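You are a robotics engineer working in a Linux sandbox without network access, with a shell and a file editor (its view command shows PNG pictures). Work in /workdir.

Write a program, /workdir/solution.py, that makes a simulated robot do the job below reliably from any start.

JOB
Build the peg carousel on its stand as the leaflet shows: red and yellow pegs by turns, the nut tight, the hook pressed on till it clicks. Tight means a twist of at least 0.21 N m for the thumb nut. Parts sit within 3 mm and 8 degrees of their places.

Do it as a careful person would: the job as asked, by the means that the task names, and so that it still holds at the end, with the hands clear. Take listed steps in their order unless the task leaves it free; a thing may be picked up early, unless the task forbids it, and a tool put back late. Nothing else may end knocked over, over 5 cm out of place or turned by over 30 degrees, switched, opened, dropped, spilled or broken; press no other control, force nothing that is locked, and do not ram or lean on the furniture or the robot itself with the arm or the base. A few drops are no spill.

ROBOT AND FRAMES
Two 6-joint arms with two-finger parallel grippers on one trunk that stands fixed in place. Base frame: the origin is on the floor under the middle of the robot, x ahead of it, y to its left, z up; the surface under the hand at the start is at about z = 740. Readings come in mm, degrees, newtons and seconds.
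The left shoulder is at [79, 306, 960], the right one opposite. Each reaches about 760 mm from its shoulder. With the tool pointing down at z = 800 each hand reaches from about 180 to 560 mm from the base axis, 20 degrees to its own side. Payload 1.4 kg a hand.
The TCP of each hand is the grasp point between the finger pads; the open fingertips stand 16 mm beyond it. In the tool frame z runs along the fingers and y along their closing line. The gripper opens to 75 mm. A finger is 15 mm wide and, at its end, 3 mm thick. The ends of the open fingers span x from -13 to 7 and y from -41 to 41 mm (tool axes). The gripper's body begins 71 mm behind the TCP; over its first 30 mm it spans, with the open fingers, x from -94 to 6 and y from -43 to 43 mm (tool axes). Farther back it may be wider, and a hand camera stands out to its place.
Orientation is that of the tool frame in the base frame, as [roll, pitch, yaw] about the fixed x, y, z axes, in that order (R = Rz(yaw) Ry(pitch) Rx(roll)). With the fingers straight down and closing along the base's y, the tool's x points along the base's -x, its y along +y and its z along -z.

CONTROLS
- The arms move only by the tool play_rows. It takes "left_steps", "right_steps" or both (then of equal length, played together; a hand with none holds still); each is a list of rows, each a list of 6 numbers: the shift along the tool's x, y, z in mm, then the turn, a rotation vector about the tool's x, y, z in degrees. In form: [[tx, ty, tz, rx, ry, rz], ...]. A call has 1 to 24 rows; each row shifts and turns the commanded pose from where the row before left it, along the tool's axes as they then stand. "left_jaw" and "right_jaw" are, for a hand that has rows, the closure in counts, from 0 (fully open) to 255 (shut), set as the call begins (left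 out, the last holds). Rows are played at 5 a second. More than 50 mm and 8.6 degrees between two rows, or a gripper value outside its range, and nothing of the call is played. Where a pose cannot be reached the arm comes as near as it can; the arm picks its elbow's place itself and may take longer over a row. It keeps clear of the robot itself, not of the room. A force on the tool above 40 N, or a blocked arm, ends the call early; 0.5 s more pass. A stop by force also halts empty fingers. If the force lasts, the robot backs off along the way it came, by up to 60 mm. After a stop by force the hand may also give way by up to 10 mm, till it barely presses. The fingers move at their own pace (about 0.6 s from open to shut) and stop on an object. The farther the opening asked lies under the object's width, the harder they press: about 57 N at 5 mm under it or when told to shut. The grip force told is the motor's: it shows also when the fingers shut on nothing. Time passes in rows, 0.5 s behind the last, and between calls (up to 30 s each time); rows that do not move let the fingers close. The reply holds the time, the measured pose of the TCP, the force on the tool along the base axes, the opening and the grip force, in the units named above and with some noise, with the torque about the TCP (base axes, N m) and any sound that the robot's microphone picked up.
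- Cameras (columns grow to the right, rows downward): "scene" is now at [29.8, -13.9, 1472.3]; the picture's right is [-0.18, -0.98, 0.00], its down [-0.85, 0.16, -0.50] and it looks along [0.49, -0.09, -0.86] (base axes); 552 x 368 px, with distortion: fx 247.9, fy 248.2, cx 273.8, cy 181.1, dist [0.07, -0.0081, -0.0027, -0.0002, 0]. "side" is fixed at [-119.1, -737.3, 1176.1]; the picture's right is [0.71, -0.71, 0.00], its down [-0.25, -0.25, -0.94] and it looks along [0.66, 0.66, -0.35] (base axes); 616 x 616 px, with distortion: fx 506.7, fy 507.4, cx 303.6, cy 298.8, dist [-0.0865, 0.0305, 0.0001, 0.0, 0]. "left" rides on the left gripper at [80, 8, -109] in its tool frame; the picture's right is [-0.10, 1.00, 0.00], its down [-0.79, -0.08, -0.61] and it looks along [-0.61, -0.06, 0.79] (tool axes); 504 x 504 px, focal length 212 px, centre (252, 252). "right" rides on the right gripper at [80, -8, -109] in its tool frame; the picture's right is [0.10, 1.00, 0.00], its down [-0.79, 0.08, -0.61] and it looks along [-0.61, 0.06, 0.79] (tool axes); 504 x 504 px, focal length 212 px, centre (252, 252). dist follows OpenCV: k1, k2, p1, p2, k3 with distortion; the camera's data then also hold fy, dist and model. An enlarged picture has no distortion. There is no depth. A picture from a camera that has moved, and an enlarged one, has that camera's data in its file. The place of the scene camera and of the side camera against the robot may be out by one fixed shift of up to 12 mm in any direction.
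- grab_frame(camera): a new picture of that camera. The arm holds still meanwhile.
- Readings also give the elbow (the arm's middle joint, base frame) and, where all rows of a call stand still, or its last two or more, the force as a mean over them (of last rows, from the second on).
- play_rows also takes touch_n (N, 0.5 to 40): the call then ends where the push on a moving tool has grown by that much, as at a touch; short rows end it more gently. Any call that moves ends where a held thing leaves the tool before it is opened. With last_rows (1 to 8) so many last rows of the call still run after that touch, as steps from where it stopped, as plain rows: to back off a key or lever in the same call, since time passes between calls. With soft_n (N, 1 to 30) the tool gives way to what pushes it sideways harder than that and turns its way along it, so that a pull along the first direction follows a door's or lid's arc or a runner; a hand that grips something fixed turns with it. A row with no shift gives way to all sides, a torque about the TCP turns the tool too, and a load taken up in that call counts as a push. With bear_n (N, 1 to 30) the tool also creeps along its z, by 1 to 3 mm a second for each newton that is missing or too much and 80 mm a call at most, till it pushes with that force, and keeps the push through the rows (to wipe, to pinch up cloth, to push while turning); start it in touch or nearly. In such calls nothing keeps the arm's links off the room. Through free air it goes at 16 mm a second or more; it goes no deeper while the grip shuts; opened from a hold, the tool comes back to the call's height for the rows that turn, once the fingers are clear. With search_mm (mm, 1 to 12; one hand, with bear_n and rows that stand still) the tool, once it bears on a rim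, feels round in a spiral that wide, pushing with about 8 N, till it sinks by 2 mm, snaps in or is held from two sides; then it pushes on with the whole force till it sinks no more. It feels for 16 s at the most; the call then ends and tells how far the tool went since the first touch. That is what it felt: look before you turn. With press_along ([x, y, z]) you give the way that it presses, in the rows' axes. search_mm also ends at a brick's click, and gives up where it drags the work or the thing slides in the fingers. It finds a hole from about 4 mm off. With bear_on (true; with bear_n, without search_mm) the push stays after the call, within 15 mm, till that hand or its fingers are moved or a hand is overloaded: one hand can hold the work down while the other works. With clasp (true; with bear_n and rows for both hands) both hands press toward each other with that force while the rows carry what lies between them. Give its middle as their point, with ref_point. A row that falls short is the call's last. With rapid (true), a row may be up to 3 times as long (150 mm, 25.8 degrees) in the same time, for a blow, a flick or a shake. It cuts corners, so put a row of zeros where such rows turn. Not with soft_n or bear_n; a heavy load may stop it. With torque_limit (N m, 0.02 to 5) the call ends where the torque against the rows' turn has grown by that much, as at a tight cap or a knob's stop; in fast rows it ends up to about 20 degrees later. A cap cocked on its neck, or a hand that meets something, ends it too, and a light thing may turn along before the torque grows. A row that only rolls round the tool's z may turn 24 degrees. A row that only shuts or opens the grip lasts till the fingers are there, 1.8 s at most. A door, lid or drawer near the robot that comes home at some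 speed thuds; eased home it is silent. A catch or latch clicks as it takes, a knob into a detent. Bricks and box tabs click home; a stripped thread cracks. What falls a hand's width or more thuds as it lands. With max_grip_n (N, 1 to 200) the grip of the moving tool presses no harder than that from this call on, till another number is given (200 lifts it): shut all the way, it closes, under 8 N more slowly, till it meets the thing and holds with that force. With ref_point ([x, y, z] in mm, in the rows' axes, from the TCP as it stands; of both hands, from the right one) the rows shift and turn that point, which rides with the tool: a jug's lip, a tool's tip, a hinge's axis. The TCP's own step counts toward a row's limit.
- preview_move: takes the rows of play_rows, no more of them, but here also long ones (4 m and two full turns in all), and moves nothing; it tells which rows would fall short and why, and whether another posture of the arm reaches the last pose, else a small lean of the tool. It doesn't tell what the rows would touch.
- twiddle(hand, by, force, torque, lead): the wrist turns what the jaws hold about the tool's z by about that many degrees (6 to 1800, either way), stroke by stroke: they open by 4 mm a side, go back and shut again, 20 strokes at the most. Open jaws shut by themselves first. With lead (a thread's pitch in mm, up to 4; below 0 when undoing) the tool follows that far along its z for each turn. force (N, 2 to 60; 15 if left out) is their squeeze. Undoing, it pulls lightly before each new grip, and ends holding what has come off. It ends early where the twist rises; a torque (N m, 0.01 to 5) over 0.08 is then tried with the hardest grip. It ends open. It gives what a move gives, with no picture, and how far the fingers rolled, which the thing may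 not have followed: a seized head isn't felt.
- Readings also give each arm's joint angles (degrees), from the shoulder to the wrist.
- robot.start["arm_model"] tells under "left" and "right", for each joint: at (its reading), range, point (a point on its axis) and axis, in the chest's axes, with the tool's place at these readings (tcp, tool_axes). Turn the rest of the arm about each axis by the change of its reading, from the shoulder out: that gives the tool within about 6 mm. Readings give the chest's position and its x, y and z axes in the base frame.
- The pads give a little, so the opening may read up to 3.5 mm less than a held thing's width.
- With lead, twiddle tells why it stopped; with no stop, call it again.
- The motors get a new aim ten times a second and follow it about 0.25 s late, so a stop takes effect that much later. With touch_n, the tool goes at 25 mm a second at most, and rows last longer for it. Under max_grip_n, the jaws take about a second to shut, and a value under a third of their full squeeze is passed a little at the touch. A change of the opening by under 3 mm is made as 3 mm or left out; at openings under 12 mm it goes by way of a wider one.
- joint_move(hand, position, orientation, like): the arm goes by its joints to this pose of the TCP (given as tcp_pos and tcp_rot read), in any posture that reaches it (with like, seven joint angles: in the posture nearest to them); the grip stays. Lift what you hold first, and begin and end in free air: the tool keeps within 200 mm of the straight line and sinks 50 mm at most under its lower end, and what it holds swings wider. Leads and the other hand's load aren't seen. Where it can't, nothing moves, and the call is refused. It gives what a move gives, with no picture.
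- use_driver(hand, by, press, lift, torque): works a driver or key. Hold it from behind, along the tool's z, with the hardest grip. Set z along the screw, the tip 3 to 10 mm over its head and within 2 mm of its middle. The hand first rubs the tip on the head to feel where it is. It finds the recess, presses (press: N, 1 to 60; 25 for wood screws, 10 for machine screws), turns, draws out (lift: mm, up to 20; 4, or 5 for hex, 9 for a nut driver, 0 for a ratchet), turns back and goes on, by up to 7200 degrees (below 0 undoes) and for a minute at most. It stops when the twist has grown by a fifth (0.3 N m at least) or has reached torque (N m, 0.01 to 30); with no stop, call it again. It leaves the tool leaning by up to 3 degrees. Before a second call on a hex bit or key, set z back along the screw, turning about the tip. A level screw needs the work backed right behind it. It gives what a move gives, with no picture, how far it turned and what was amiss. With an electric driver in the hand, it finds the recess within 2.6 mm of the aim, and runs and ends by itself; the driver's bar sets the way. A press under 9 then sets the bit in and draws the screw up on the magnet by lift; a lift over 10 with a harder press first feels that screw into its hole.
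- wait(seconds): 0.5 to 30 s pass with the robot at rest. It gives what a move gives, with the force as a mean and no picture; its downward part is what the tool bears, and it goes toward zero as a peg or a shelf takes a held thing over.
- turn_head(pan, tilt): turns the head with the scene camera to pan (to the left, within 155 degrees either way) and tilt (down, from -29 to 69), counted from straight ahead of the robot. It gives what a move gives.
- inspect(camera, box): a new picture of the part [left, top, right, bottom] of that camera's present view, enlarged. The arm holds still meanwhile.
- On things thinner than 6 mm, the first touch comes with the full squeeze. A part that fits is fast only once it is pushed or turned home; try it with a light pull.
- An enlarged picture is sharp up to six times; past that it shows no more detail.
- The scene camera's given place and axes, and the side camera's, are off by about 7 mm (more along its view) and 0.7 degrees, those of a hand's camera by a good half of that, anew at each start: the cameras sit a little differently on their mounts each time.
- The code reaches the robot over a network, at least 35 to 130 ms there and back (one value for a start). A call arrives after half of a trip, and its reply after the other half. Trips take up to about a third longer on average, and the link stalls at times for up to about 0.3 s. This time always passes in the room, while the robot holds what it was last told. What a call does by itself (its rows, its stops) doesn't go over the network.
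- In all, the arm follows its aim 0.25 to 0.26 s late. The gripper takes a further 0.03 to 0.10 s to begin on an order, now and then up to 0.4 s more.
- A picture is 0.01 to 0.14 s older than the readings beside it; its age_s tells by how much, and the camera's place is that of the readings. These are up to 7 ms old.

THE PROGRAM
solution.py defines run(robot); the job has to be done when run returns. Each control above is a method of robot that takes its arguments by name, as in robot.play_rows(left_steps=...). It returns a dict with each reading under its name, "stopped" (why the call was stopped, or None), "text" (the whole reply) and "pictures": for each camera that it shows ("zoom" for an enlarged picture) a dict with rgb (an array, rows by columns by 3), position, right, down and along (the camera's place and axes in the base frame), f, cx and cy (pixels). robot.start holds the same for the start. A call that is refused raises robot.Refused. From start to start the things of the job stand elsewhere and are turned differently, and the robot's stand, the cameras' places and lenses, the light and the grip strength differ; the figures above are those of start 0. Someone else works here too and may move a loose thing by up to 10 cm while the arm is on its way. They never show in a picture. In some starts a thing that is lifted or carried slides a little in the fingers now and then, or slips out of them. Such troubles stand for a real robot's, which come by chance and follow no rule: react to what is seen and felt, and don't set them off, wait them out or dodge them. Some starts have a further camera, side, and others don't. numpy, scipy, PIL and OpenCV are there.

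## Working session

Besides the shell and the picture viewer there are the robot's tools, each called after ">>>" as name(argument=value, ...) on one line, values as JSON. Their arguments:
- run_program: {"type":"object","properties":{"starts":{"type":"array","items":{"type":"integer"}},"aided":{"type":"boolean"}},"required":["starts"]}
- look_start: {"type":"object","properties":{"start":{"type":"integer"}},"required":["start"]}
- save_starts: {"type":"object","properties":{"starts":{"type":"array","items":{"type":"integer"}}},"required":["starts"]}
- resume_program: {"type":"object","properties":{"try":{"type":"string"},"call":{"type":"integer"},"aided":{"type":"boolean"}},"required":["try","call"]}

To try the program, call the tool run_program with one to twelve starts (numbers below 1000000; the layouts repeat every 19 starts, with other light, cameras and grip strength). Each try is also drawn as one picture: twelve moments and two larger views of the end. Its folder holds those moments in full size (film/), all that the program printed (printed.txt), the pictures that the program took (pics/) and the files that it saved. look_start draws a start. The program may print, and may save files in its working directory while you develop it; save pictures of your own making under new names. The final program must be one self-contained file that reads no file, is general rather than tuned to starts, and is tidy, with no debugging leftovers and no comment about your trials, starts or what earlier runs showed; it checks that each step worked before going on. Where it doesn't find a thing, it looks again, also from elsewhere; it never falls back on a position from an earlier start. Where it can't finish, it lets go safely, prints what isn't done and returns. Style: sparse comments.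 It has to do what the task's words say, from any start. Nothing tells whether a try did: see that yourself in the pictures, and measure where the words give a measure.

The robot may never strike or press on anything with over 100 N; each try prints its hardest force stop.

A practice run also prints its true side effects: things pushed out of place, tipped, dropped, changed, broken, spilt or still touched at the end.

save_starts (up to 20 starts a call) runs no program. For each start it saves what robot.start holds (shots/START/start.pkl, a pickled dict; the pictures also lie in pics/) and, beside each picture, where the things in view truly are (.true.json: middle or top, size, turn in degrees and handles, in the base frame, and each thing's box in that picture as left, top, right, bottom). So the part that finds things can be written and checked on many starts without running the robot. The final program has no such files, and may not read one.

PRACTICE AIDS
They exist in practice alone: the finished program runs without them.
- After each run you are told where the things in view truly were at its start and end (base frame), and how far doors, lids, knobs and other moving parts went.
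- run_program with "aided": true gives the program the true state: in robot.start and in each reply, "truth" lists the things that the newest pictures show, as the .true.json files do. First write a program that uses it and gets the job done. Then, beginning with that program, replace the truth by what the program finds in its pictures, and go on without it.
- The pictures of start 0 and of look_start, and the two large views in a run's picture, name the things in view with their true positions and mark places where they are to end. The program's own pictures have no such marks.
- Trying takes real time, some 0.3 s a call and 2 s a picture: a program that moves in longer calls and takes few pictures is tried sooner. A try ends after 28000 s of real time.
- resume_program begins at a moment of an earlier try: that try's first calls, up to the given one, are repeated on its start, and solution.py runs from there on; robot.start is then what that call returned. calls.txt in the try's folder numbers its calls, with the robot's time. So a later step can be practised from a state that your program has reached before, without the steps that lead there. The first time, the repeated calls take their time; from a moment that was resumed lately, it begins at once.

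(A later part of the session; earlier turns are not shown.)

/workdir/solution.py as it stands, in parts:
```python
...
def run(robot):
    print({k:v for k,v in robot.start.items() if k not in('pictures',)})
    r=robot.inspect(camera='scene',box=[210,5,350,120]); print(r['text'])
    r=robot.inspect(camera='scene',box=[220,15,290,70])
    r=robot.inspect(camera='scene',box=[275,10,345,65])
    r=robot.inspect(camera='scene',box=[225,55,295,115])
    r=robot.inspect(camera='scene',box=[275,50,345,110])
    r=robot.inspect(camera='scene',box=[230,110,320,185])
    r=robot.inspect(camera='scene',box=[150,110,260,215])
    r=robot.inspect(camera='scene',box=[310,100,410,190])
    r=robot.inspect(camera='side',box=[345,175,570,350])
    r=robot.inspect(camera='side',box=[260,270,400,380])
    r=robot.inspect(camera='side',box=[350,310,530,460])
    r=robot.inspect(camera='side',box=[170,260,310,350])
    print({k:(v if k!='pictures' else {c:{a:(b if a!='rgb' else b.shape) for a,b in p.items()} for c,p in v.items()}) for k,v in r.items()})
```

View /workdir/runs/002_start0/pics/001_zoom.png

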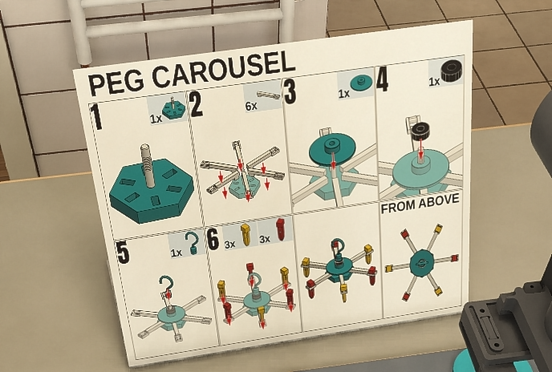

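View /workdir/runs/002_start0/pics/009_zoom.png

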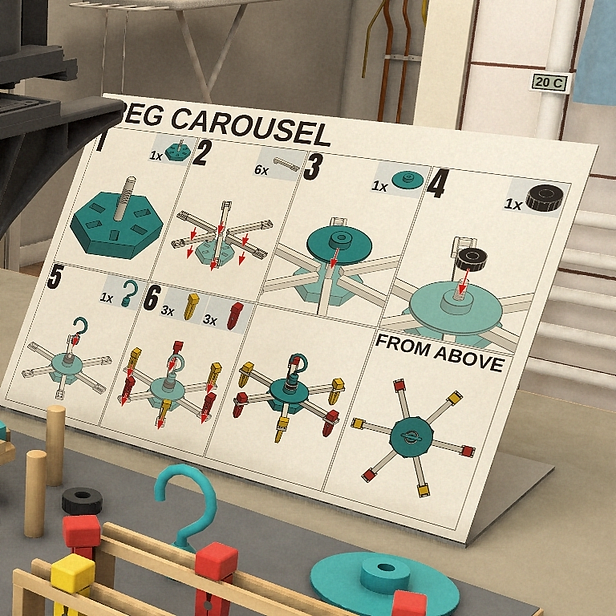

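View /workdir/runs/002_start0/pics/006_zoom.png

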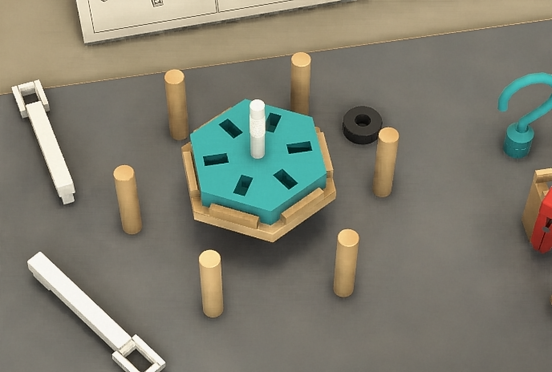

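View /workdir/runs/002_start0/pics/010_zoom.png

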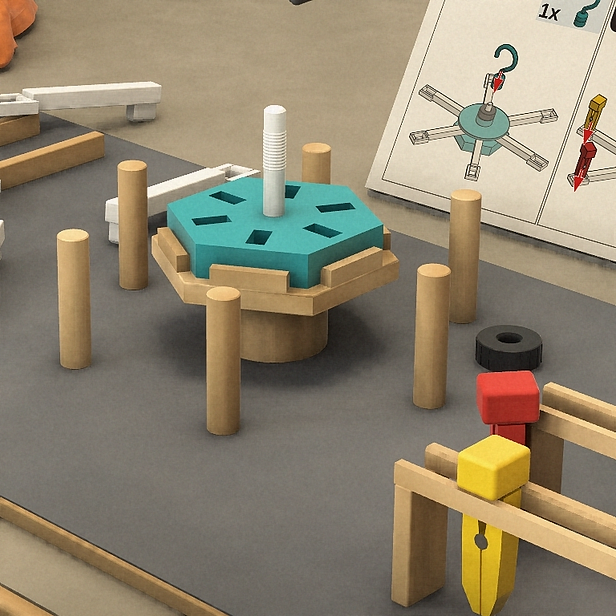

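View /workdir/runs/002_start0/pics/011_zoom.png

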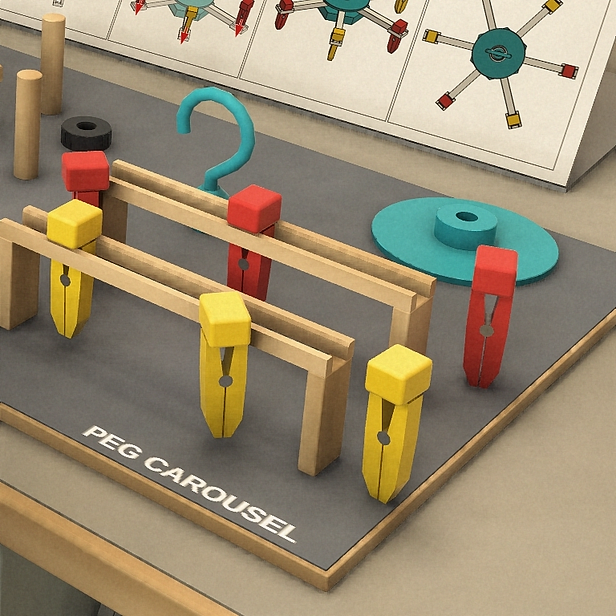

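View /workdir/runs/002_start0/pics/012_zoom.png

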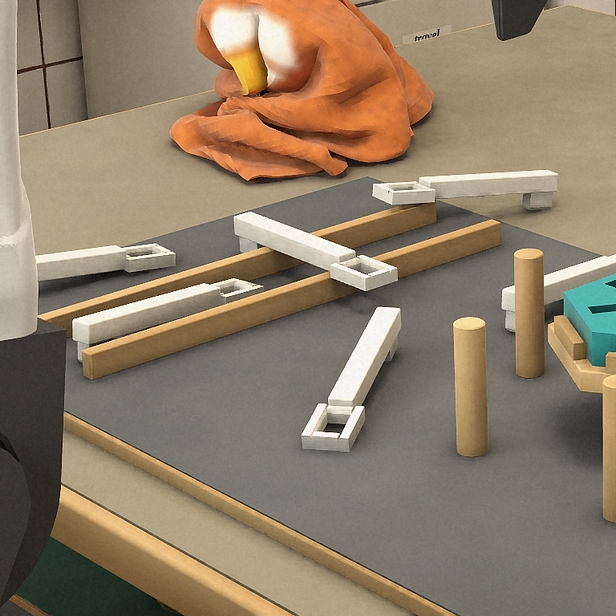

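View /workdir/runs/002_start0/pics/007_zoom.png

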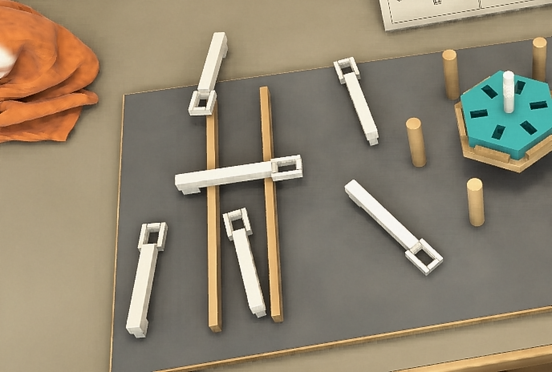

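View /workdir/runs/002_start0/film.png

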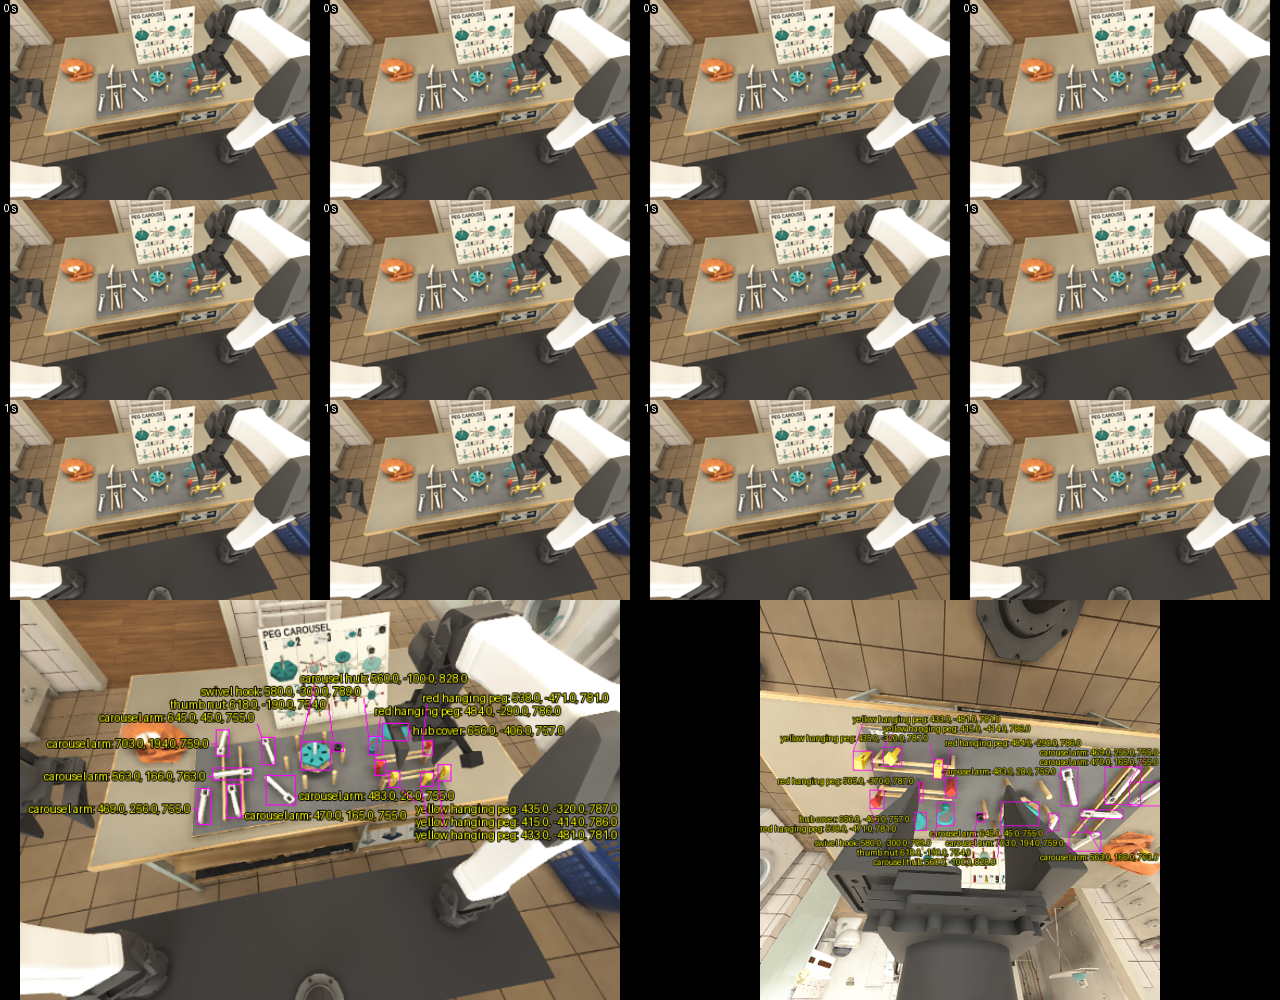

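```bash
cd /workdir; cat > sheet.py <<'E'
import pickle,numpy as np,json
from PIL import Image
ims=[]
for s in range(19):
    d=pickle.load(open(f'shots/{s}/start.pkl','rb'))
    print(s,list(d['pictures']),d['left_tcp_pos'],d['right_tcp_pos'],d['head pan, tilt'],d['chest position'],d['pictures']['scene']['rgb'].shape,d['pictures']['scene']['f'],d['pictures']['scene']['position'],d['pictures']['left']['f'],d['pictures']['left']['rgb'].shape)
    ims.append(d['pictures']['scene']['rgb'])
for k in range(0,19,9):
    W=Image.new('RGB',(552*3,368*3))
    for i,im in enumerate(ims[k:k+9]): W.paste(Image.fromarray(im),(552*(i%3),368*(i//3)))
    W.save(f'pics/sheet{k}.png')
for s in range(19):
    T={}
    for c in ('scene','left','right','side'):
        try: j=json.load(open(f'shots/{s}/pics/000_{c}.true.json'))
        except: continue
        for t in j['things']: T[(t['name'],tuple(t['centre']))]=t
    print(s,len(T))
    print('   '+'; '.join(f"{k[0].replace('carousel ','').replace(' hanging peg','')} {' '.join(str(int(x)) for x in k[1])} y{int(t['yaw'])} t{t['tilt']}" for k,t in sorted(T.items())))
E
python3 sheet.py
```

```text
0 ['scene', 'right', 'left', 'side'] [306.1, 390.2, 1016.8] [333.6, -282.3, 1015.7] [-10.4, 59.8] [0.0, 0.1, 960.1] (368, 552, 3) 247.9 [  29.8  -13.9 1472.3] 211.9 (504, 504, 3)
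1 ['scene', 'right', 'left', 'side'] [306.8, 297.1, 1014.2] [281.8, -276.2, 1014.7] [-9.5, 57.2] [0.1, 0.1, 960.2] (368, 552, 3) 278.7 [  33.5  -13.3 1475.9] 211.9 (504, 504, 3)
2 ['scene', 'right', 'left', 'side'] [289.5, 420.8, 1013.3] [306.3, -248.9, 1015.6] [-2.5, 55.8] [-0.1, -0.0, 959.8] (368, 552, 3) 206.5 [  36.6   -3.7 1478. ] 211.9 (504, 504, 3)
3 ['scene', 'right', 'left', 'side'] [286.7, 420.6, 1013.5] [230.2, -498.7, 1013.4] [8.3, 62.2] [0.1, -0.1, 960.0] (368, 552, 3) 241.7 [  26.7   10.5 1469.1] 211.9 (504, 504, 3)
4 ['scene', 'right', 'left', 'side'] [282.0, 431.5, 1013.8] [280.0, -182.1, 1015.0] [7.0, 58.2] [0.2, -0.0, 959.9] (368, 552, 3) 247.5 [  32.7    9.6 1474.5] 211.9 (504, 504, 3)
5 ['scene', 'right', 'left', 'side'] [215.8, 508.4, 1013.0] [267.6, -49.3, 1016.2] [21.2, 61.4] [0.0, 0.0, 960.2] (368, 552, 3) 218.1 [  23.6   27.  1470.2] 211.9 (504, 504, 3)
6 ['scene', 'right', 'left', 'side'] [259.7, 465.1, 1012.6] [264.8, -458.1, 1011.0] [-1.7, 45.7] [-0.0, 0.1, 960.1] (368, 552, 3) 237.5 [  48.9   -2.8 1493.7] 211.9 (504, 504, 3)
7 ['scene', 'right', 'left', 'side'] [274.8, 446.7, 1012.9] [285.6, -172.2, 1015.2] [10.7, 56.7] [-0.0, -0.0, 960.2] (368, 552, 3) 202.9 [  33.9   15.  1476.5] 211.9 (504, 504, 3)
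8 ['scene', 'right', 'left', 'side'] [306.0, 300.0, 1014.3] [266.6, -292.1, 1014.2] [-8.3, 56.2] [-0.1, -0.0, 960.1] (368, 552, 3) 230.8 [  35.2  -11.8 1477.3] 211.9 (504, 504, 3)
9 ['scene', 'right', 'left', 'side'] [281.5, 437.0, 1012.0] [243.4, -485.9, 1013.4] [3.4, 45.4] [0.1, -0.0, 960.0] (368, 552, 3) 208.5 [  49.     5.6 1494.2] 211.9 (504, 504, 3)
10 ['scene', 'right', 'left', 'side'] [307.3, 297.4, 1014.6] [300.7, -253.6, 1015.0] [-8.7, 58.2] [0.1, 0.2, 959.9] (368, 552, 3) 214.5 [  32.4  -12.  1474.6] 211.9 (504, 504, 3)
11 ['scene', 'right', 'left', 'side'] [274.2, 443.9, 1013.9] [249.9, -479.3, 1013.7] [-8.9, 60.9] [0.1, -0.0, 959.9] (368, 552, 3) 260.3 [  28.5  -11.6 1470.9] 211.9 (504, 504, 3)
12 ['scene', 'right', 'left', 'side'] [290.7, 421.7, 1013.4] [316.8, -237.9, 1015.2] [-9.9, 49.0] [0.0, -0.1, 959.9] (368, 552, 3) 225.2 [  43.7  -15.7 1488.1] 211.9 (504, 504, 3)
13 ['scene', 'right', 'left', 'side'] [256.3, 467.0, 1011.0] [267.1, -455.5, 1013.0] [23.7, 60.7] [-0.1, -0.2, 960.0] (368, 552, 3) 241.3 [  23.3   30.5 1471.1] 211.9 (504, 504, 3)
14 ['scene', 'right', 'left', 'side'] [289.5, 417.5, 1014.1] [226.8, -500.3, 1012.8] [-16.9, 47.7] [0.2, -0.1, 960.0] (368, 552, 3) 226.3 [  42.5  -27.  1490.3] 211.9 (504, 504, 3)
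15 ['scene', 'right', 'left', 'side'] [249.8, 478.2, 1013.6] [274.5, -444.5, 1012.9] [15.1, 63.1] [-0.1, 0.0, 960.2] (368, 552, 3) 216.2 [  23.6   18.8 1468. ] 211.9 (504, 504, 3)
16 ['scene', 'right', 'left', 'side'] [282.5, 434.2, 1013.9] [235.6, -487.0, 1014.6] [-10.7, 62.5] [-0.0, 0.0, 959.9] (368, 552, 3) 254.2 [  25.8  -13.6 1468.8] 211.9 (504, 504, 3)
17 ['scene', 'right', 'left', 'side'] [289.2, 322.3, 1034.2] [399.0, -300.1, 884.7] [30.3, 62.6] [0.0, -0.1, 959.9] (368, 552, 3) 227.6 [  17.    36.8 1468.7] 211.9 (504, 504, 3)
18 ['scene', 'right', 'left', 'side'] [295.2, 411.2, 1013.0] [219.4, -509.0, 1013.3] [2.7, 60.7] [-0.1, -0.0, 960.0] (368, 552, 3) 202.7 [  29.6    3.6 1471.1] 211.9 (504, 504, 3)
0 16
   arm 469 256 755 y-5 t6; arm 470 165 755 y10 t6; arm 483 28 755 y-145 t6; arm 563 166 763 y-90 t0; arm 645 45 755 y10 t6; arm 703 194 759 y171 t8; hub 560 -100 828 y-90 t0; hub cover 656 -406 757 y117 t0; red 484 -290 786 y47 t3; red 505 -370 787 y-90 t0; red 538 -471 781 y113 t0; swivel hook 580 -300 789 y-90 t0; thumb nut 618 -190 754 y139 t0; yellow 415 -414 786 y-43 t5; yellow 433 -481 781 y-95 t0; yellow 435 -320 787 y-90 t0
1 16
   arm 375 166 763 y-90 t0; arm 428 28 755 y158 t6; arm 507 264 755 y80 t90; arm 559 166 763 y-90 t0; arm 604 33 755 y108 t6; arm 633 169 762 y-120 t3; hub 510 -100 828 y-90 t0; hub cover 653 -416 757 y12 t0; red 480 -263 781 y-1 t0; red 505 -351 781 y27 t0; red 514 -432 781 y-89 t0; swivel hook 569 -199 756 y-168 t96; thumb nut 588 -279 754 y-133 t0; yellow 358 -413 781 y-159 t0; yellow 360 -375 781 y-81 t0; yellow 439 -238 781 y43 t0
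2 16
   arm 461 113 755 y-87 t6; arm 463 330 758 y87 t9; arm 538 262 763 y-79 t0; arm 564 146 755 y162 t6; arm 652 150 755 y-92 t6; arm 660 295 763 y142 t5; hub 560 0 828 y-90 t0; hub cover 623 -317 757 y103 t0; red 478 -190 781 y-134 t0; red 505 -270 787 y-90 t0; red 532 -389 781 y-82 t0; swivel hook 557 -222 757 y-175 t94; thumb nut 625 -170 754 y-170 t0; yellow 408 -196 781 y49 t0; yellow 413 -359 781 y-4 t0; yellow 462 -277 781 y-4 t0
3 15
   arm 376 141 755 y-179 t7; arm 381 278 763 y151 t0; arm 467 266 763 y-90 t0; arm 539 372 755 y1 t6; arm 597 145 755 y-137 t6; arm 674 322 750 y112 t1; hub cover 648 -304 757 y-160 t0; red 436 -168 781 y-150 t0; red 499 -279 781 y83 t0; red 502 -360 781 y97 t0; swivel hook 519 -135 756 y-33 t96; thumb nut 552 -213 754 y174 t0; yellow 368 -191 787 y101 t4; yellow 385 -270 787 y-90 t0; yellow 387 -367 781 y171 t0
4 16
   arm 386 408 755 y178 t6; arm 388 225 755 y-98 t6; arm 436 184 755 y91 t6; arm 504 364 762 y-57 t3; arm 605 161 755 y63 t6; arm 642 404 752 y-3 t11; hub 510 50 828 y-90 t0; hub cover 565 -266 757 y50 t0; red 455 -270 787 y-90 t0; red 455 -220 787 y-90 t0; red 494 -148 781 y-29 t0; swivel hook 530 -94 756 y-66 t96; thumb nut 569 -40 754 y88 t0; yellow 370 -333 781 y-99 t0; yellow 385 -220 787 y-90 t0; yellow 400 -184 786 y90 t6
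5 16
   arm 325 466 763 y-90 t0; arm 356 358 755 y23 t6; arm 371 466 763 y-90 t0; arm 512 512 762 y-87 t2; arm 525 357 755 y1 t6; arm 609 548 750 y-100 t1; hub 460 200 828 y-90 t0; hub cover 621 -96 755 y118 t9; red 379 -138 781 y116 t0; red 397 50 781 y-35 t0; red 444 -56 781 y-56 t0; swivel hook 499 76 756 y-20 t96; thumb nut 513 28 754 y73 t0; yellow 280 -63 781 y1 t0; yellow 288 -134 781 y13 t0; yellow 356 54 781 y149 t0
6 15
   arm 413 298 763 y81 t0; arm 504 193 755 y-176 t6; arm 510 420 755 y-171 t6; arm 559 316 763 y-90 t0; arm 614 175 755 y-87 t6; arm 671 397 753 y61 t85; hub cover 616 -182 757 y176 t0; red 455 -270 787 y-90 t0; red 455 -220 787 y-90 t0; red 475 -56 781 y-139 t0; swivel hook 518 -175 756 y34 t96; thumb nut 593 -78 754 y-113 t0; yellow 385 -270 787 y-90 t0; yellow 385 -220 787 y-90 t0; yellow 410 -87 781 y-50 t0
7 16
   arm 375 316 763 y-90 t0; arm 412 160 755 y166 t6; arm 421 316 763 y-90 t0; arm 530 332 760 y-3 t180; arm 578 183 755 y79 t6; arm 649 410 752 y-1 t11; hub 510 50 828 y-90 t0; hub cover 638 -228 757 y93 t0; red 455 -270 787 y-90 t0; red 513 -78 781 y-9 t0; red 527 -246 781 y131 t0; swivel hook 584 -91 756 y31 t96; thumb nut 600 -150 754 y-90 t0; yellow 385 -270 787 y-90 t0; yellow 385 -220 787 y-90 t0; yellow 415 -128 781 y-179 t0
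8 16
   arm 406 71 755 y-7 t6; arm 433 278 753 y29 t19; arm 444 144 763 y-10 t15; arm 535 1 755 y-123 t6; arm 559 166 763 y-90 t0; arm 639 31 755 y-87 t6; hub 510 -100 828 y-90 t0; hub cover 685 -368 753 y87 t7; red 422 -306 781 y58 t0; red 423 -478 781 y128 t0; red 468 -366 786 y90 t15; swivel hook 510 -328 756 y16 t96; thumb nut 548 -275 754 y-100 t0; yellow 381 -275 781 y73 t0; yellow 385 -420 787 y-90 t0; yellow 385 -370 787 y-90 t0
9 15
   arm 425 266 763 y-90 t0; arm 489 262 763 y101 t0; arm 526 130 755 y173 t6; arm 577 374 755 y60 t90; arm 671 133 755 y86 t6; arm 709 291 752 y-27 t11; hub cover 678 -295 757 y2 t0; red 485 -189 787 y125 t0; red 545 -344 781 y131 t0; red 548 -282 781 y-167 t0; swivel hook 570 -117 756 y-54 t96; thumb nut 650 -200 754 y-90 t0; yellow 378 -286 781 y-176 t0; yellow 405 -372 781 y-142 t0; yellow 466 -238 781 y-157 t0
10 16
   arm 378 178 761 y-98 t12; arm 421 216 763 y-90 t0; arm 484 267 760 y94 t10; arm 503 126 755 y180 t6; arm 663 187 757 y177 t6; arm 688 270 752 y35 t11; hub 510 -50 828 y-90 t0; hub cover 618 -338 757 y34 t0; red 419 -383 781 y30 t0; red 425 -188 781 y102 t0; red 428 -333 781 y-155 t0; swivel hook 515 -168 756 y67 t96; thumb nut 582 -162 754 y170 t0; yellow 350 -395 781 y-128 t0; yellow 378 -206 781 y169 t0; yellow 385 -308 787 y-87 t0
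11 15
   arm 421 316 763 y-90 t0; arm 464 186 755 y-161 t6; arm 467 316 763 y-90 t0; arm 513 316 763 y-90 t0; arm 612 165 755 y-10 t7; arm 641 322 750 y-179 t1; hub cover 640 -265 757 y86 t0; red 455 -270 787 y-90 t0; red 492 -233 781 y-106 t0; red 511 -80 781 y-161 t0; swivel hook 560 -173 756 y75 t96; thumb nut 612 -94 754 y-139 t0; yellow 370 -73 781 y-156 t0; yellow 383 -224 757 y-98 t90; yellow 385 -270 787 y-90 t0
12 16
   arm 425 266 763 y-90 t0; arm 471 266 763 y-90 t0; arm 539 160 755 y-70 t6; arm 588 361 755 y19 t6; arm 657 119 755 y133 t6; arm 720 285 752 y70 t11; hub 560 0 828 y-90 t0; hub cover 793 -302 748 y47 t0; red 460 -267 781 y-90 t0; red 503 -170 781 y170 t0; red 526 -363 781 y-175 t0; swivel hook 559 -197 757 y159 t94; thumb nut 595 -120 754 y-119 t0; yellow 391 -277 781 y-111 t0; yellow 428 -155 781 y104 t0; yellow 434 -368 781 y99 t0
13 15
   arm 380 428 755 y36 t6; arm 442 217 755 y88 t6; arm 515 412 760 y82 t11; arm 547 250 755 y35 t6; arm 618 362 760 y6 t180; arm 643 284 755 y-88 t6; hub cover 621 -214 757 y-44 t0; red 455 -120 787 y-90 t0; red 467 -210 757 y-88 t82; red 479 -155 781 y80 t0; swivel hook 504 -99 756 y-53 t96; thumb nut 566 -4 754 y94 t0; yellow 333 -184 781 y5 t0; yellow 366 -74 781 y-30 t0; yellow 429 -215 781 y-73 t0
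14 15
   arm 425 216 763 y-90 t0; arm 499 263 760 y111 t11; arm 563 216 763 y-90 t0; arm 566 76 755 y-21 t6; arm 609 216 763 y-90 t0; arm 711 178 759 y-109 t161; hub cover 675 -337 757 y167 t0; red 504 -163 781 y48 t0; red 505 -370 787 y-90 t0; red 535 -319 781 y-147 t0; swivel hook 628 -156 756 y-153 t96; thumb nut 643 -216 754 y-58 t0; yellow 376 -322 758 y-180 t106; yellow 460 -256 781 y106 t0; yellow 464 -359 781 y-103 t0
15 15
   arm 374 311 755 y-178 t7; arm 378 415 763 y-90 t0; arm 467 416 763 y-90 t0; arm 519 304 755 y152 t6; arm 546 448 763 y-80 t3; arm 632 450 758 y132 t95; hub cover 743 -130 748 y72 t0; red 455 -170 787 y-90 t0; red 466 -16 781 y10 t0; red 506 -147 781 y54 t0; swivel hook 560 52 756 y97 t96; thumb nut 586 -68 754 y-124 t0; yellow 336 -100 781 y-15 t0; yellow 365 -26 781 y-56 t0; yellow 421 -208 781 y-89 t0
16 15
   arm 425 249 762 y145 t16; arm 473 366 755 y-177 t6; arm 521 160 755 y6 t6; arm 566 253 763 y30 t0; arm 646 121 755 y-74 t6; arm 671 320 762 y-93 t2; hub cover 635 -300 757 y-90 t0; red 489 -149 781 y-17 t0; red 537 -264 781 y-23 t0; red 554 -353 781 y-63 t0; swivel hook 630 -107 756 y166 t96; thumb nut 650 -200 754 y-90 t0; yellow 392 -247 781 y-67 t0; yellow 435 -320 787 y-90 t0; yellow 458 -231 781 y9 t0
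17 16
   arm 275 516 763 y-90 t0; arm 366 388 755 y32 t6; arm 367 516 763 y-90 t0; arm 447 622 755 y11 t6; arm 483 413 755 y106 t6; arm 524 518 754 y-17 t9; hub 410 250 828 y-90 t0; hub cover 673 0 748 y19 t0; red 331 26 757 y-173 t90; red 355 -70 787 y-90 t0; red 410 -49 781 y-59 t0; swivel hook 428 145 756 y112 t96; thumb nut 494 108 754 y-59 t0; yellow 242 -23 781 y-163 t0; yellow 260 69 781 y176 t0; yellow 266 -106 786 y-48 t6
18 15
   arm 375 216 763 y-90 t0; arm 421 216 763 y-90 t0; arm 486 269 762 y-112 t2; arm 538 101 755 y3 t6; arm 579 171 758 y-177 t90; arm 695 293 751 y94 t180; hub cover 585 -350 757 y-90 t0; red 434 -324 781 y178 t0; red 440 -438 781 y99 t0; red 455 -270 787 y-90 t0; swivel hook 530 -250 789 y-90 t0; thumb nut 600 -250 754 y-90 t0; yellow 359 -396 781 y-109 t0; yellow 385 -320 787 y-90 t0; yellow 397 -216 781 y135 t0
```

View /workdir/pics/sheet0.png

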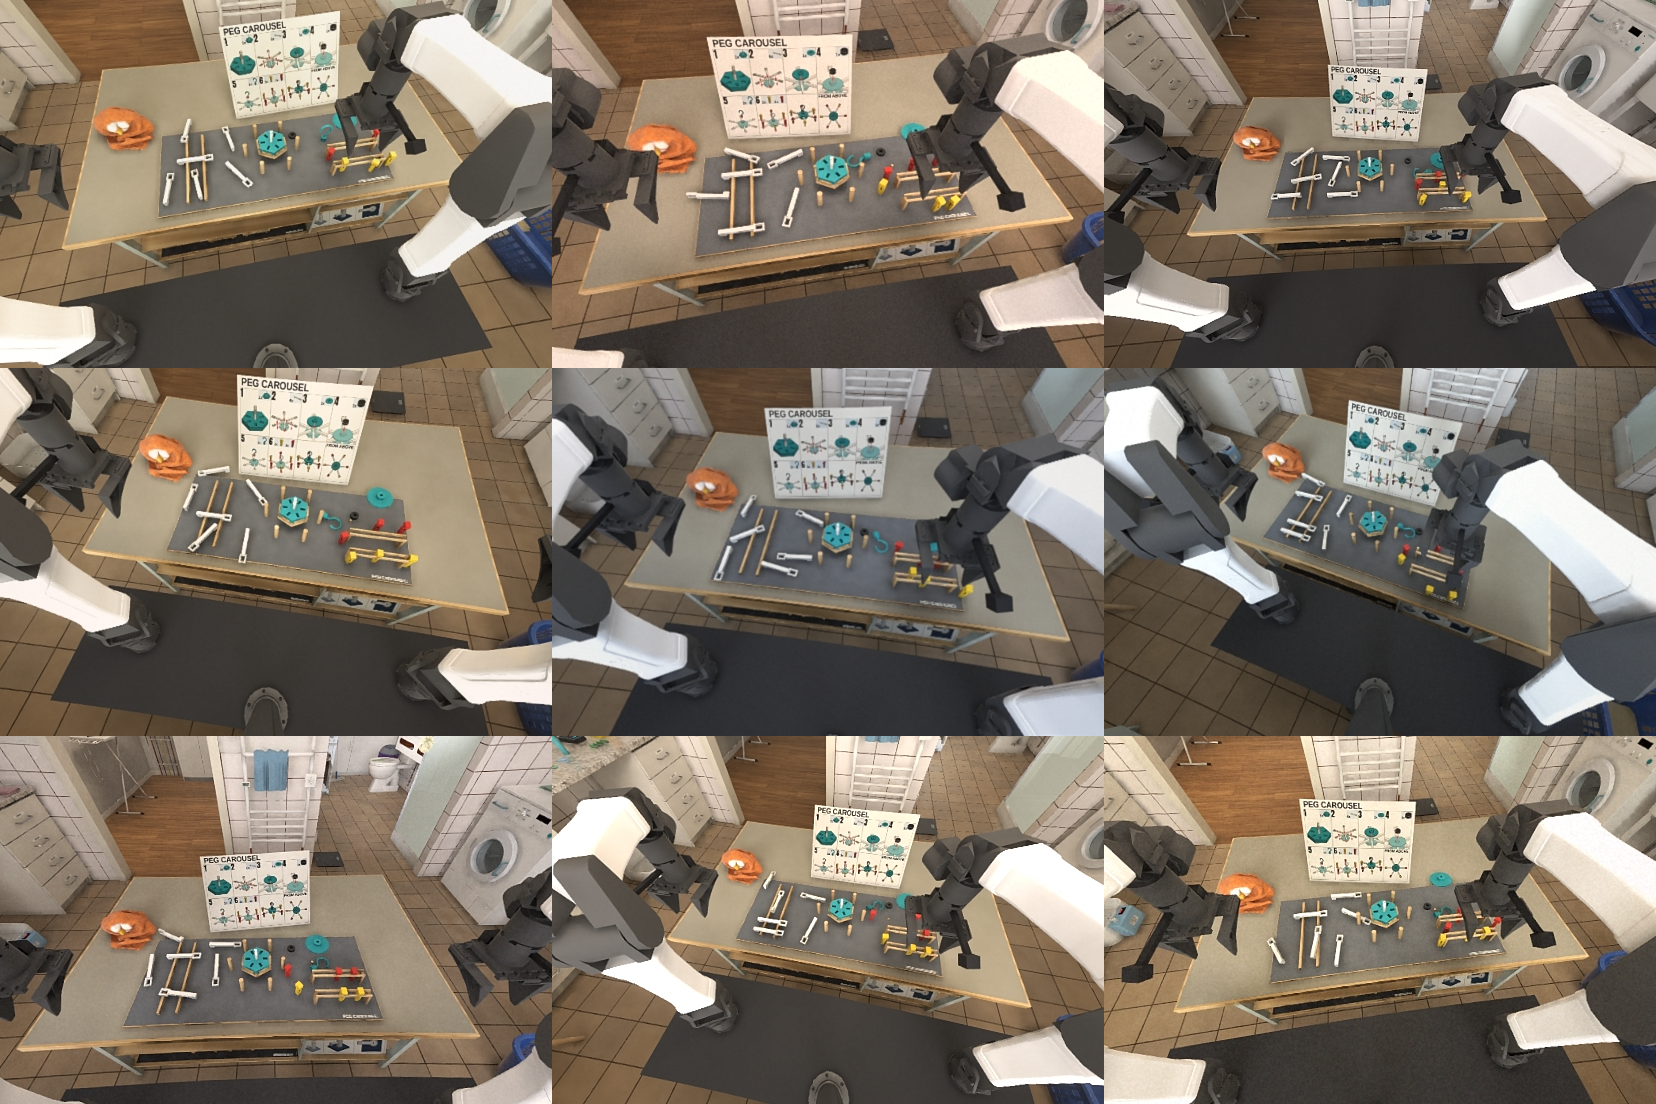

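View /workdir/pics/sheet9.png

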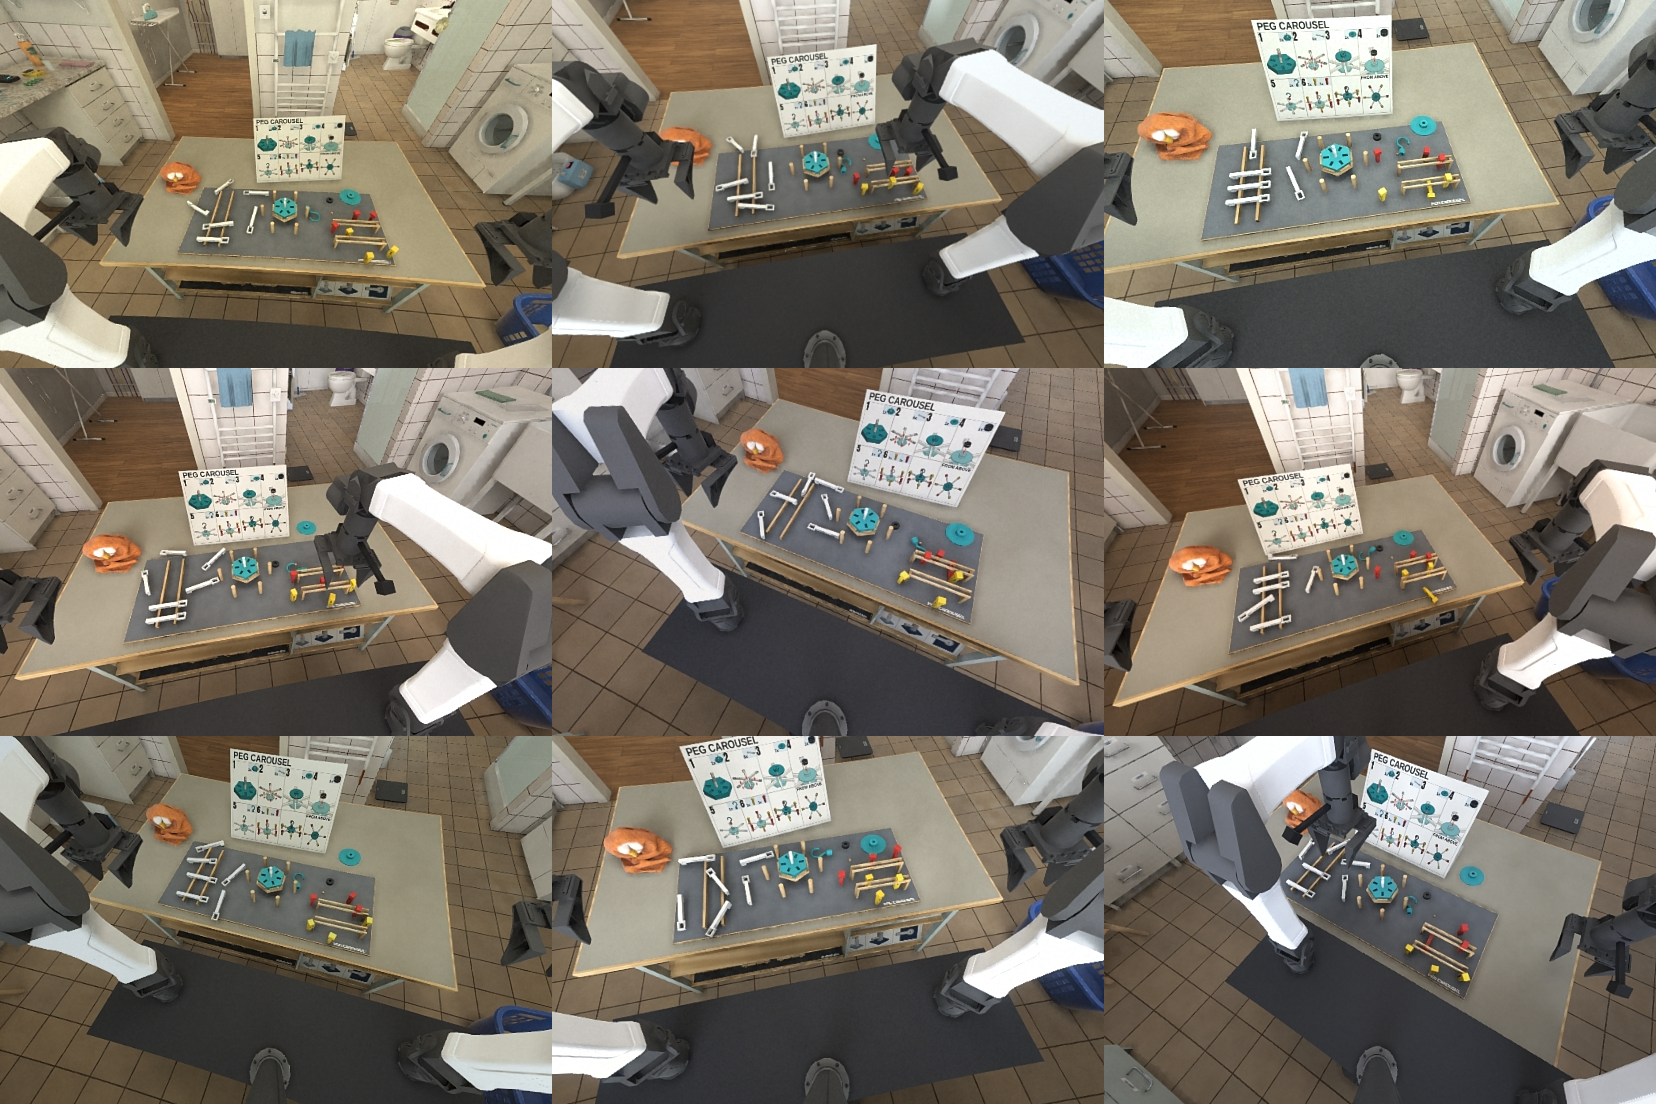

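```bash
cd /workdir; mkdir -p dev; cat > dev/k0.py <<'E'
import pickle,numpy as np
np.set_printoptions(precision=2,suppress=True,linewidth=160)
from scipy.spatial.transform import Rotation as Rot
out={'left':[],'right':[]}
for s in range(19):
    d=pickle.load(open(f'/workdir/shots/{s}/start.pkl','rb'))
    for h in out:
        m=d['arm_model'][h]
        P=np.array(m['point']);A=np.array(m['axis']);t=np.array(m['tcp']);R=np.array(m['tool_axes']).T
        at=np.array(m['at']); z=np.array([0,0,0,0,0,90,0.])
        for j in range(6,-1,-1):
            if j==2: continue
            Q=Rot.from_rotvec(A[j]/np.linalg.norm(A[j])*np.radians(z[j]-at[j])).as_matrix()
            P[j+1:]=(P[j+1:]-P[j])@Q.T+P[j];A[j+1:]=A[j+1:]@Q.T;t=Q@(t-P[j])+P[j];R=Q@R
        out[h].append(np.r_[P.ravel(),A.ravel(),t,R.ravel()])
    if s in(0,17): print(d['arm_model']['left']['at'],d['arm_model']['right']['at'], d['right_tcp_rot'])
for h in out:
    a=np.array(out[h]);m=a.mean(0)
    print(h,a.std(0).max());print(m[:21].reshape(7,3));print(m[21:42].reshape(7,3));print(m[42:45]);print(m[45:].reshape(3,3))
for s in range(19):
    d=pickle.load(open(f'/workdir/shots/{s}/start.pkl','rb'))
    for h in ('left','right'):
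        R=Rot.from_euler('xyz',d[h+'_tcp_rot'],degrees=True).as_matrix();p=d['pictures'][h]
        if s<4: print(s,h,R.T@(p['position']-d[h+'_tcp_pos']),np.round(R.T@np.c_[p['right'],p['down'],p['along']],3).T.ravel().tolist(),{k:v for k,v in p.items() if k not in('rgb','position','right','down','along')})
    print(s,{k:v for k,v in d['pictures']['scene'].items() if k not in('rgb','position','right','down','along')},d['pictures']['side']['position'])
E
python3 dev/k0.py; python3 -c "
import cv2,scipy,numpy;print(cv2.__version__,scipy.__version__,numpy.__version__)"; pip list 2>/dev/null; which gcc g++ cc
```

```text
[-16.73, 7.51, 0.0, 88.3, 84.28, 91.13, -16.18] [2.86, 10.17, 0.0, 85.31, 84.08, 89.39, 2.79] [179.4, 0.4, -179.9]
[-4.17, 0.66, 0.0, 91.4, 86.96, 90.73, -4.32] [-0.27, 26.66, 0.0, 93.33, 59.41, 89.37, -0.39] [179.4, 0.6, -179.9]
left 0.09873451183405542
[[ 60.   300.   -40.9 ]
 [ 80.01 299.97   0.  ]
 [ 80.01 299.97   0.  ]
 [ 80.01 299.96 264.  ]
 [ 20.01 299.97 508.99]
 [-19.49 299.99 582.99]
 [ 20.01 299.99 618.28]]
[[ 0.  0. -1.]
 [ 0.  1.  0.]
 [ 0.  0.  0.]
 [ 0.  1. -0.]
 [ 0.  1.  0.]
 [-1.  0. -0.]
 [ 0.  0. -1.]]
[ 64.02 300.   749.28]
[[ 1.  0. -0.]
 [-0.  1. -0.]
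 [-0.  0.  1.]]
right 0.07717284792204226
[[  60.   -300.    -40.9 ]
 [  80.   -299.98   -0.  ]
 [  80.   -299.98   -0.  ]
 [  80.01 -299.96  264.  ]
 [  20.02 -299.98  508.98]
 [ -19.48 -300.01  582.98]
 [  20.01 -300.01  618.28]]
[[ 0.  0.  1.]
 [-0.  1.  0.]
 [ 0.  0.  0.]
 [-0.  1. -0.]
 [-0.  1.  0.]
 [ 1.  0. -0.]
 [ 0.  0.  1.]]
[  64.03 -299.99  749.28]
[[ 1. -0.  0.]
 [ 0.  1.  0.]
 [ 0. -0.  1.]]
0 left [  80.62    7.6  -109.31] [-0.096, 0.995, 0.001, -0.787, -0.076, -0.613, -0.61, -0.06, 0.79] {'f': 211.9, 'cx': 252.0, 'cy': 252.0, 'age_s': 0.016}
0 right [  80.06   -9.02 -108.96] [0.097, 0.995, -0.0, -0.787, 0.077, -0.613, -0.61, 0.06, 0.79] {'f': 211.9, 'cx': 252.0, 'cy': 252.0, 'age_s': 0.044}
0 {'f': 247.9, 'cx': 273.8, 'cy': 181.1, 'fy': 248.2, 'dist': array([ 0.07, -0.01, -0.  , -0.  ,  0.  ]), 'model': 'radial', 'age_s': 0.045} [-119.1 -737.3 1176.1]
1 left [  79.34    8.41 -109.65] [-0.096, 0.995, -0.001, -0.787, -0.077, -0.613, -0.61, -0.058, 0.79] {'f': 211.9, 'cx': 252.0, 'cy': 252.0, 'age_s': 0.034}
1 right [  80.74   -6.87 -108.86] [0.099, 0.995, 0.001, -0.786, 0.078, -0.613, -0.61, 0.06, 0.79] {'f': 211.9, 'cx': 252.0, 'cy': 252.0, 'age_s': 0.047}
1 {'f': 278.7, 'cx': 273.8, 'cy': 181.1, 'fy': 279.0, 'dist': array([ 0.07, -0.01, -0.  , -0.  ,  0.  ]), 'model': 'radial', 'age_s': 0.018} [  39.1 -925.1 1149.2]
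2 left [  79.92    7.13 -109.63] [-0.097, 0.995, -0.002, -0.788, -0.078, -0.611, -0.609, -0.058, 0.791] {'f': 211.9, 'cx': 252.0, 'cy': 252.0, 'age_s': 0.027}
2 right [  79.16   -7.58 -109.05] [0.099, 0.995, -0.001, -0.787, 0.078, -0.612, -0.609, 0.061, 0.791] {'f': 211.9, 'cx': 252.0, 'cy': 252.0, 'age_s': 0.04}
2 {'f': 206.5, 'cx': 273.8, 'cy': 181.1, 'fy': 206.8, 'dist': array([ 0.07, -0.01, -0.  , -0.  ,  0.  ]), 'model': 'radial', 'age_s': 0.027} [-152.2  998.5 1331.9]
3 left [  79.81    7.32 -109.65] [-0.097, 0.995, -0.0, -0.788, -0.077, -0.612, -0.609, -0.059, 0.791] {'f': 211.9, 'cx': 252.0, 'cy': 252.0, 'age_s': 0.022}
3 right [  78.96   -7.39 -108.89] [0.099, 0.995, -0.001, -0.787, 0.078, -0.612, -0.608, 0.061, 0.791] {'f': 211.9, 'cx': 252.0, 'cy': 252.0, 'age_s': 0.03}
3 {'f': 241.7, 'cx': 273.8, 'cy': 181.1, 'fy': 241.9, 'dist': array([ 0.07, -0.01, -0.  , -0.  ,  0.  ]), 'model': 'radial', 'age_s': 0.035} [ 958.1  637.  1328.1]
4 {'f': 247.5, 'cx': 273.8, 'cy': 181.1, 'fy': 247.8, 'dist': array([ 0.07, -0.01, -0.  , -0.  ,  0.  ]), 'model': 'radial', 'age_s': 0.035} [  61.  -718.8 1229.7]
5 {'f': 218.1, 'cx': 273.8, 'cy': 181.1, 'fy': 218.3, 'dist': array([ 0.07, -0.01, -0.  , -0.  ,  0.  ]), 'model': 'radial', 'age_s': 0.05} [  57.5 -638.6 1192.5]
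6 {'f': 237.5, 'cx': 273.8, 'cy': 181.1, 'fy': 237.8, 'dist': array([ 0.07, -0.01, -0.  , -0.  ,  0.  ]), 'model': 'radial', 'age_s': 0.106} [1015.7  708.6 1241. ]
7 {'f': 202.9, 'cx': 273.8, 'cy': 181.1, 'fy': 203.2, 'dist': array([ 0.07, -0.01, -0.  , -0.  ,  0.  ]), 'model': 'radial', 'age_s': 0.022} [  -19.5 -1015.7  1408.7]
8 {'f': 230.8, 'cx': 273.8, 'cy': 181.1, 'fy': 231.1, 'dist': array([ 0.07, -0.01, -0.  , -0.  ,  0.  ]), 'model': 'radial', 'age_s': 0.026} [ -24.8 -842.3 1161.6]
9 {'f': 208.5, 'cx': 273.8, 'cy': 181.1, 'fy': 208.7, 'dist': array([ 0.07, -0.01, -0.  , -0.  ,  0.  ]), 'model': 'radial', 'age_s': 0.021} [ 399.2 -936.7 1190. ]
10 {'f': 214.5, 'cx': 273.8, 'cy': 181.1, 'fy': 214.7, 'dist': array([ 0.07, -0.01, -0.  , -0.  ,  0.  ]), 'model': 'radial', 'age_s': 0.086} [ 170.8 -867.4 1211.3]
11 {'f': 260.3, 'cx': 273.8, 'cy': 181.1, 'fy': 260.6, 'dist': array([ 0.07, -0.01, -0.  , -0.  ,  0.  ]), 'model': 'radial', 'age_s': 0.038} [ 952.5  706.3 1307.5]
12 {'f': 225.2, 'cx': 273.8, 'cy': 181.1, 'fy': 225.5, 'dist': array([ 0.07, -0.01, -0.  , -0.  ,  0.  ]), 'model': 'radial', 'age_s': 0.055} [ 160.3 -879.9 1116.3]
13 {'f': 241.3, 'cx': 273.8, 'cy': 181.1, 'fy': 241.6, 'dist': array([ 0.07, -0.01, -0.  , -0.  ,  0.  ]), 'model': 'radial', 'age_s': 0.028} [ -260.5 -1044.2  1165. ]
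14 {'f': 226.3, 'cx': 273.8, 'cy': 181.1, 'fy': 226.6, 'dist': array([ 0.07, -0.01, -0.  , -0.  ,  0.  ]), 'model': 'radial', 'age_s': 0.042} [ -140.5 -1171.2  1217.6]
15 {'f': 216.2, 'cx': 273.8, 'cy': 181.1, 'fy': 216.4, 'dist': array([ 0.07, -0.01, -0.  , -0.  ,  0.  ]), 'model': 'radial', 'age_s': 0.051} [ 433.   931.5 1247.5]
16 {'f': 254.2, 'cx': 273.8, 'cy': 181.1, 'fy': 254.5, 'dist': array([ 0.07, -0.01, -0.  , -0.  ,  0.  ]), 'model': 'radial', 'age_s': 0.04} [   83.9 -1252.8  1158.8]
17 {'f': 227.6, 'cx': 273.8, 'cy': 181.1, 'fy': 227.8, 'dist': array([ 0.07, -0.01, -0.  , -0.  ,  0.  ]), 'model': 'radial', 'age_s': 0.036} [ 141.8 1009.4 1293.7]
18 {'f': 202.7, 'cx': 273.8, 'cy': 181.1, 'fy': 202.9, 'dist': array([ 0.07, -0.01, -0.  , -0.  ,  0.  ]), 'model': 'radial', 'age_s': 0.023} [  -0.7 -872.3 1104.9]
4.12.0 1.16.1 2.3.5which: no gcc in (/usr/local/sbin:/usr/local/bin:/usr/sbin:/usr/bin:/sbin:/bin)
which: no g++ in (/usr/local/sbin:/usr/local/bin:/usr/sbin:/usr/bin:/sbin:/bin)
which: no cc in (/usr/local/sbin:/usr/local/bin:/usr/sbin:/usr/bin:/sbin:/bin)
```

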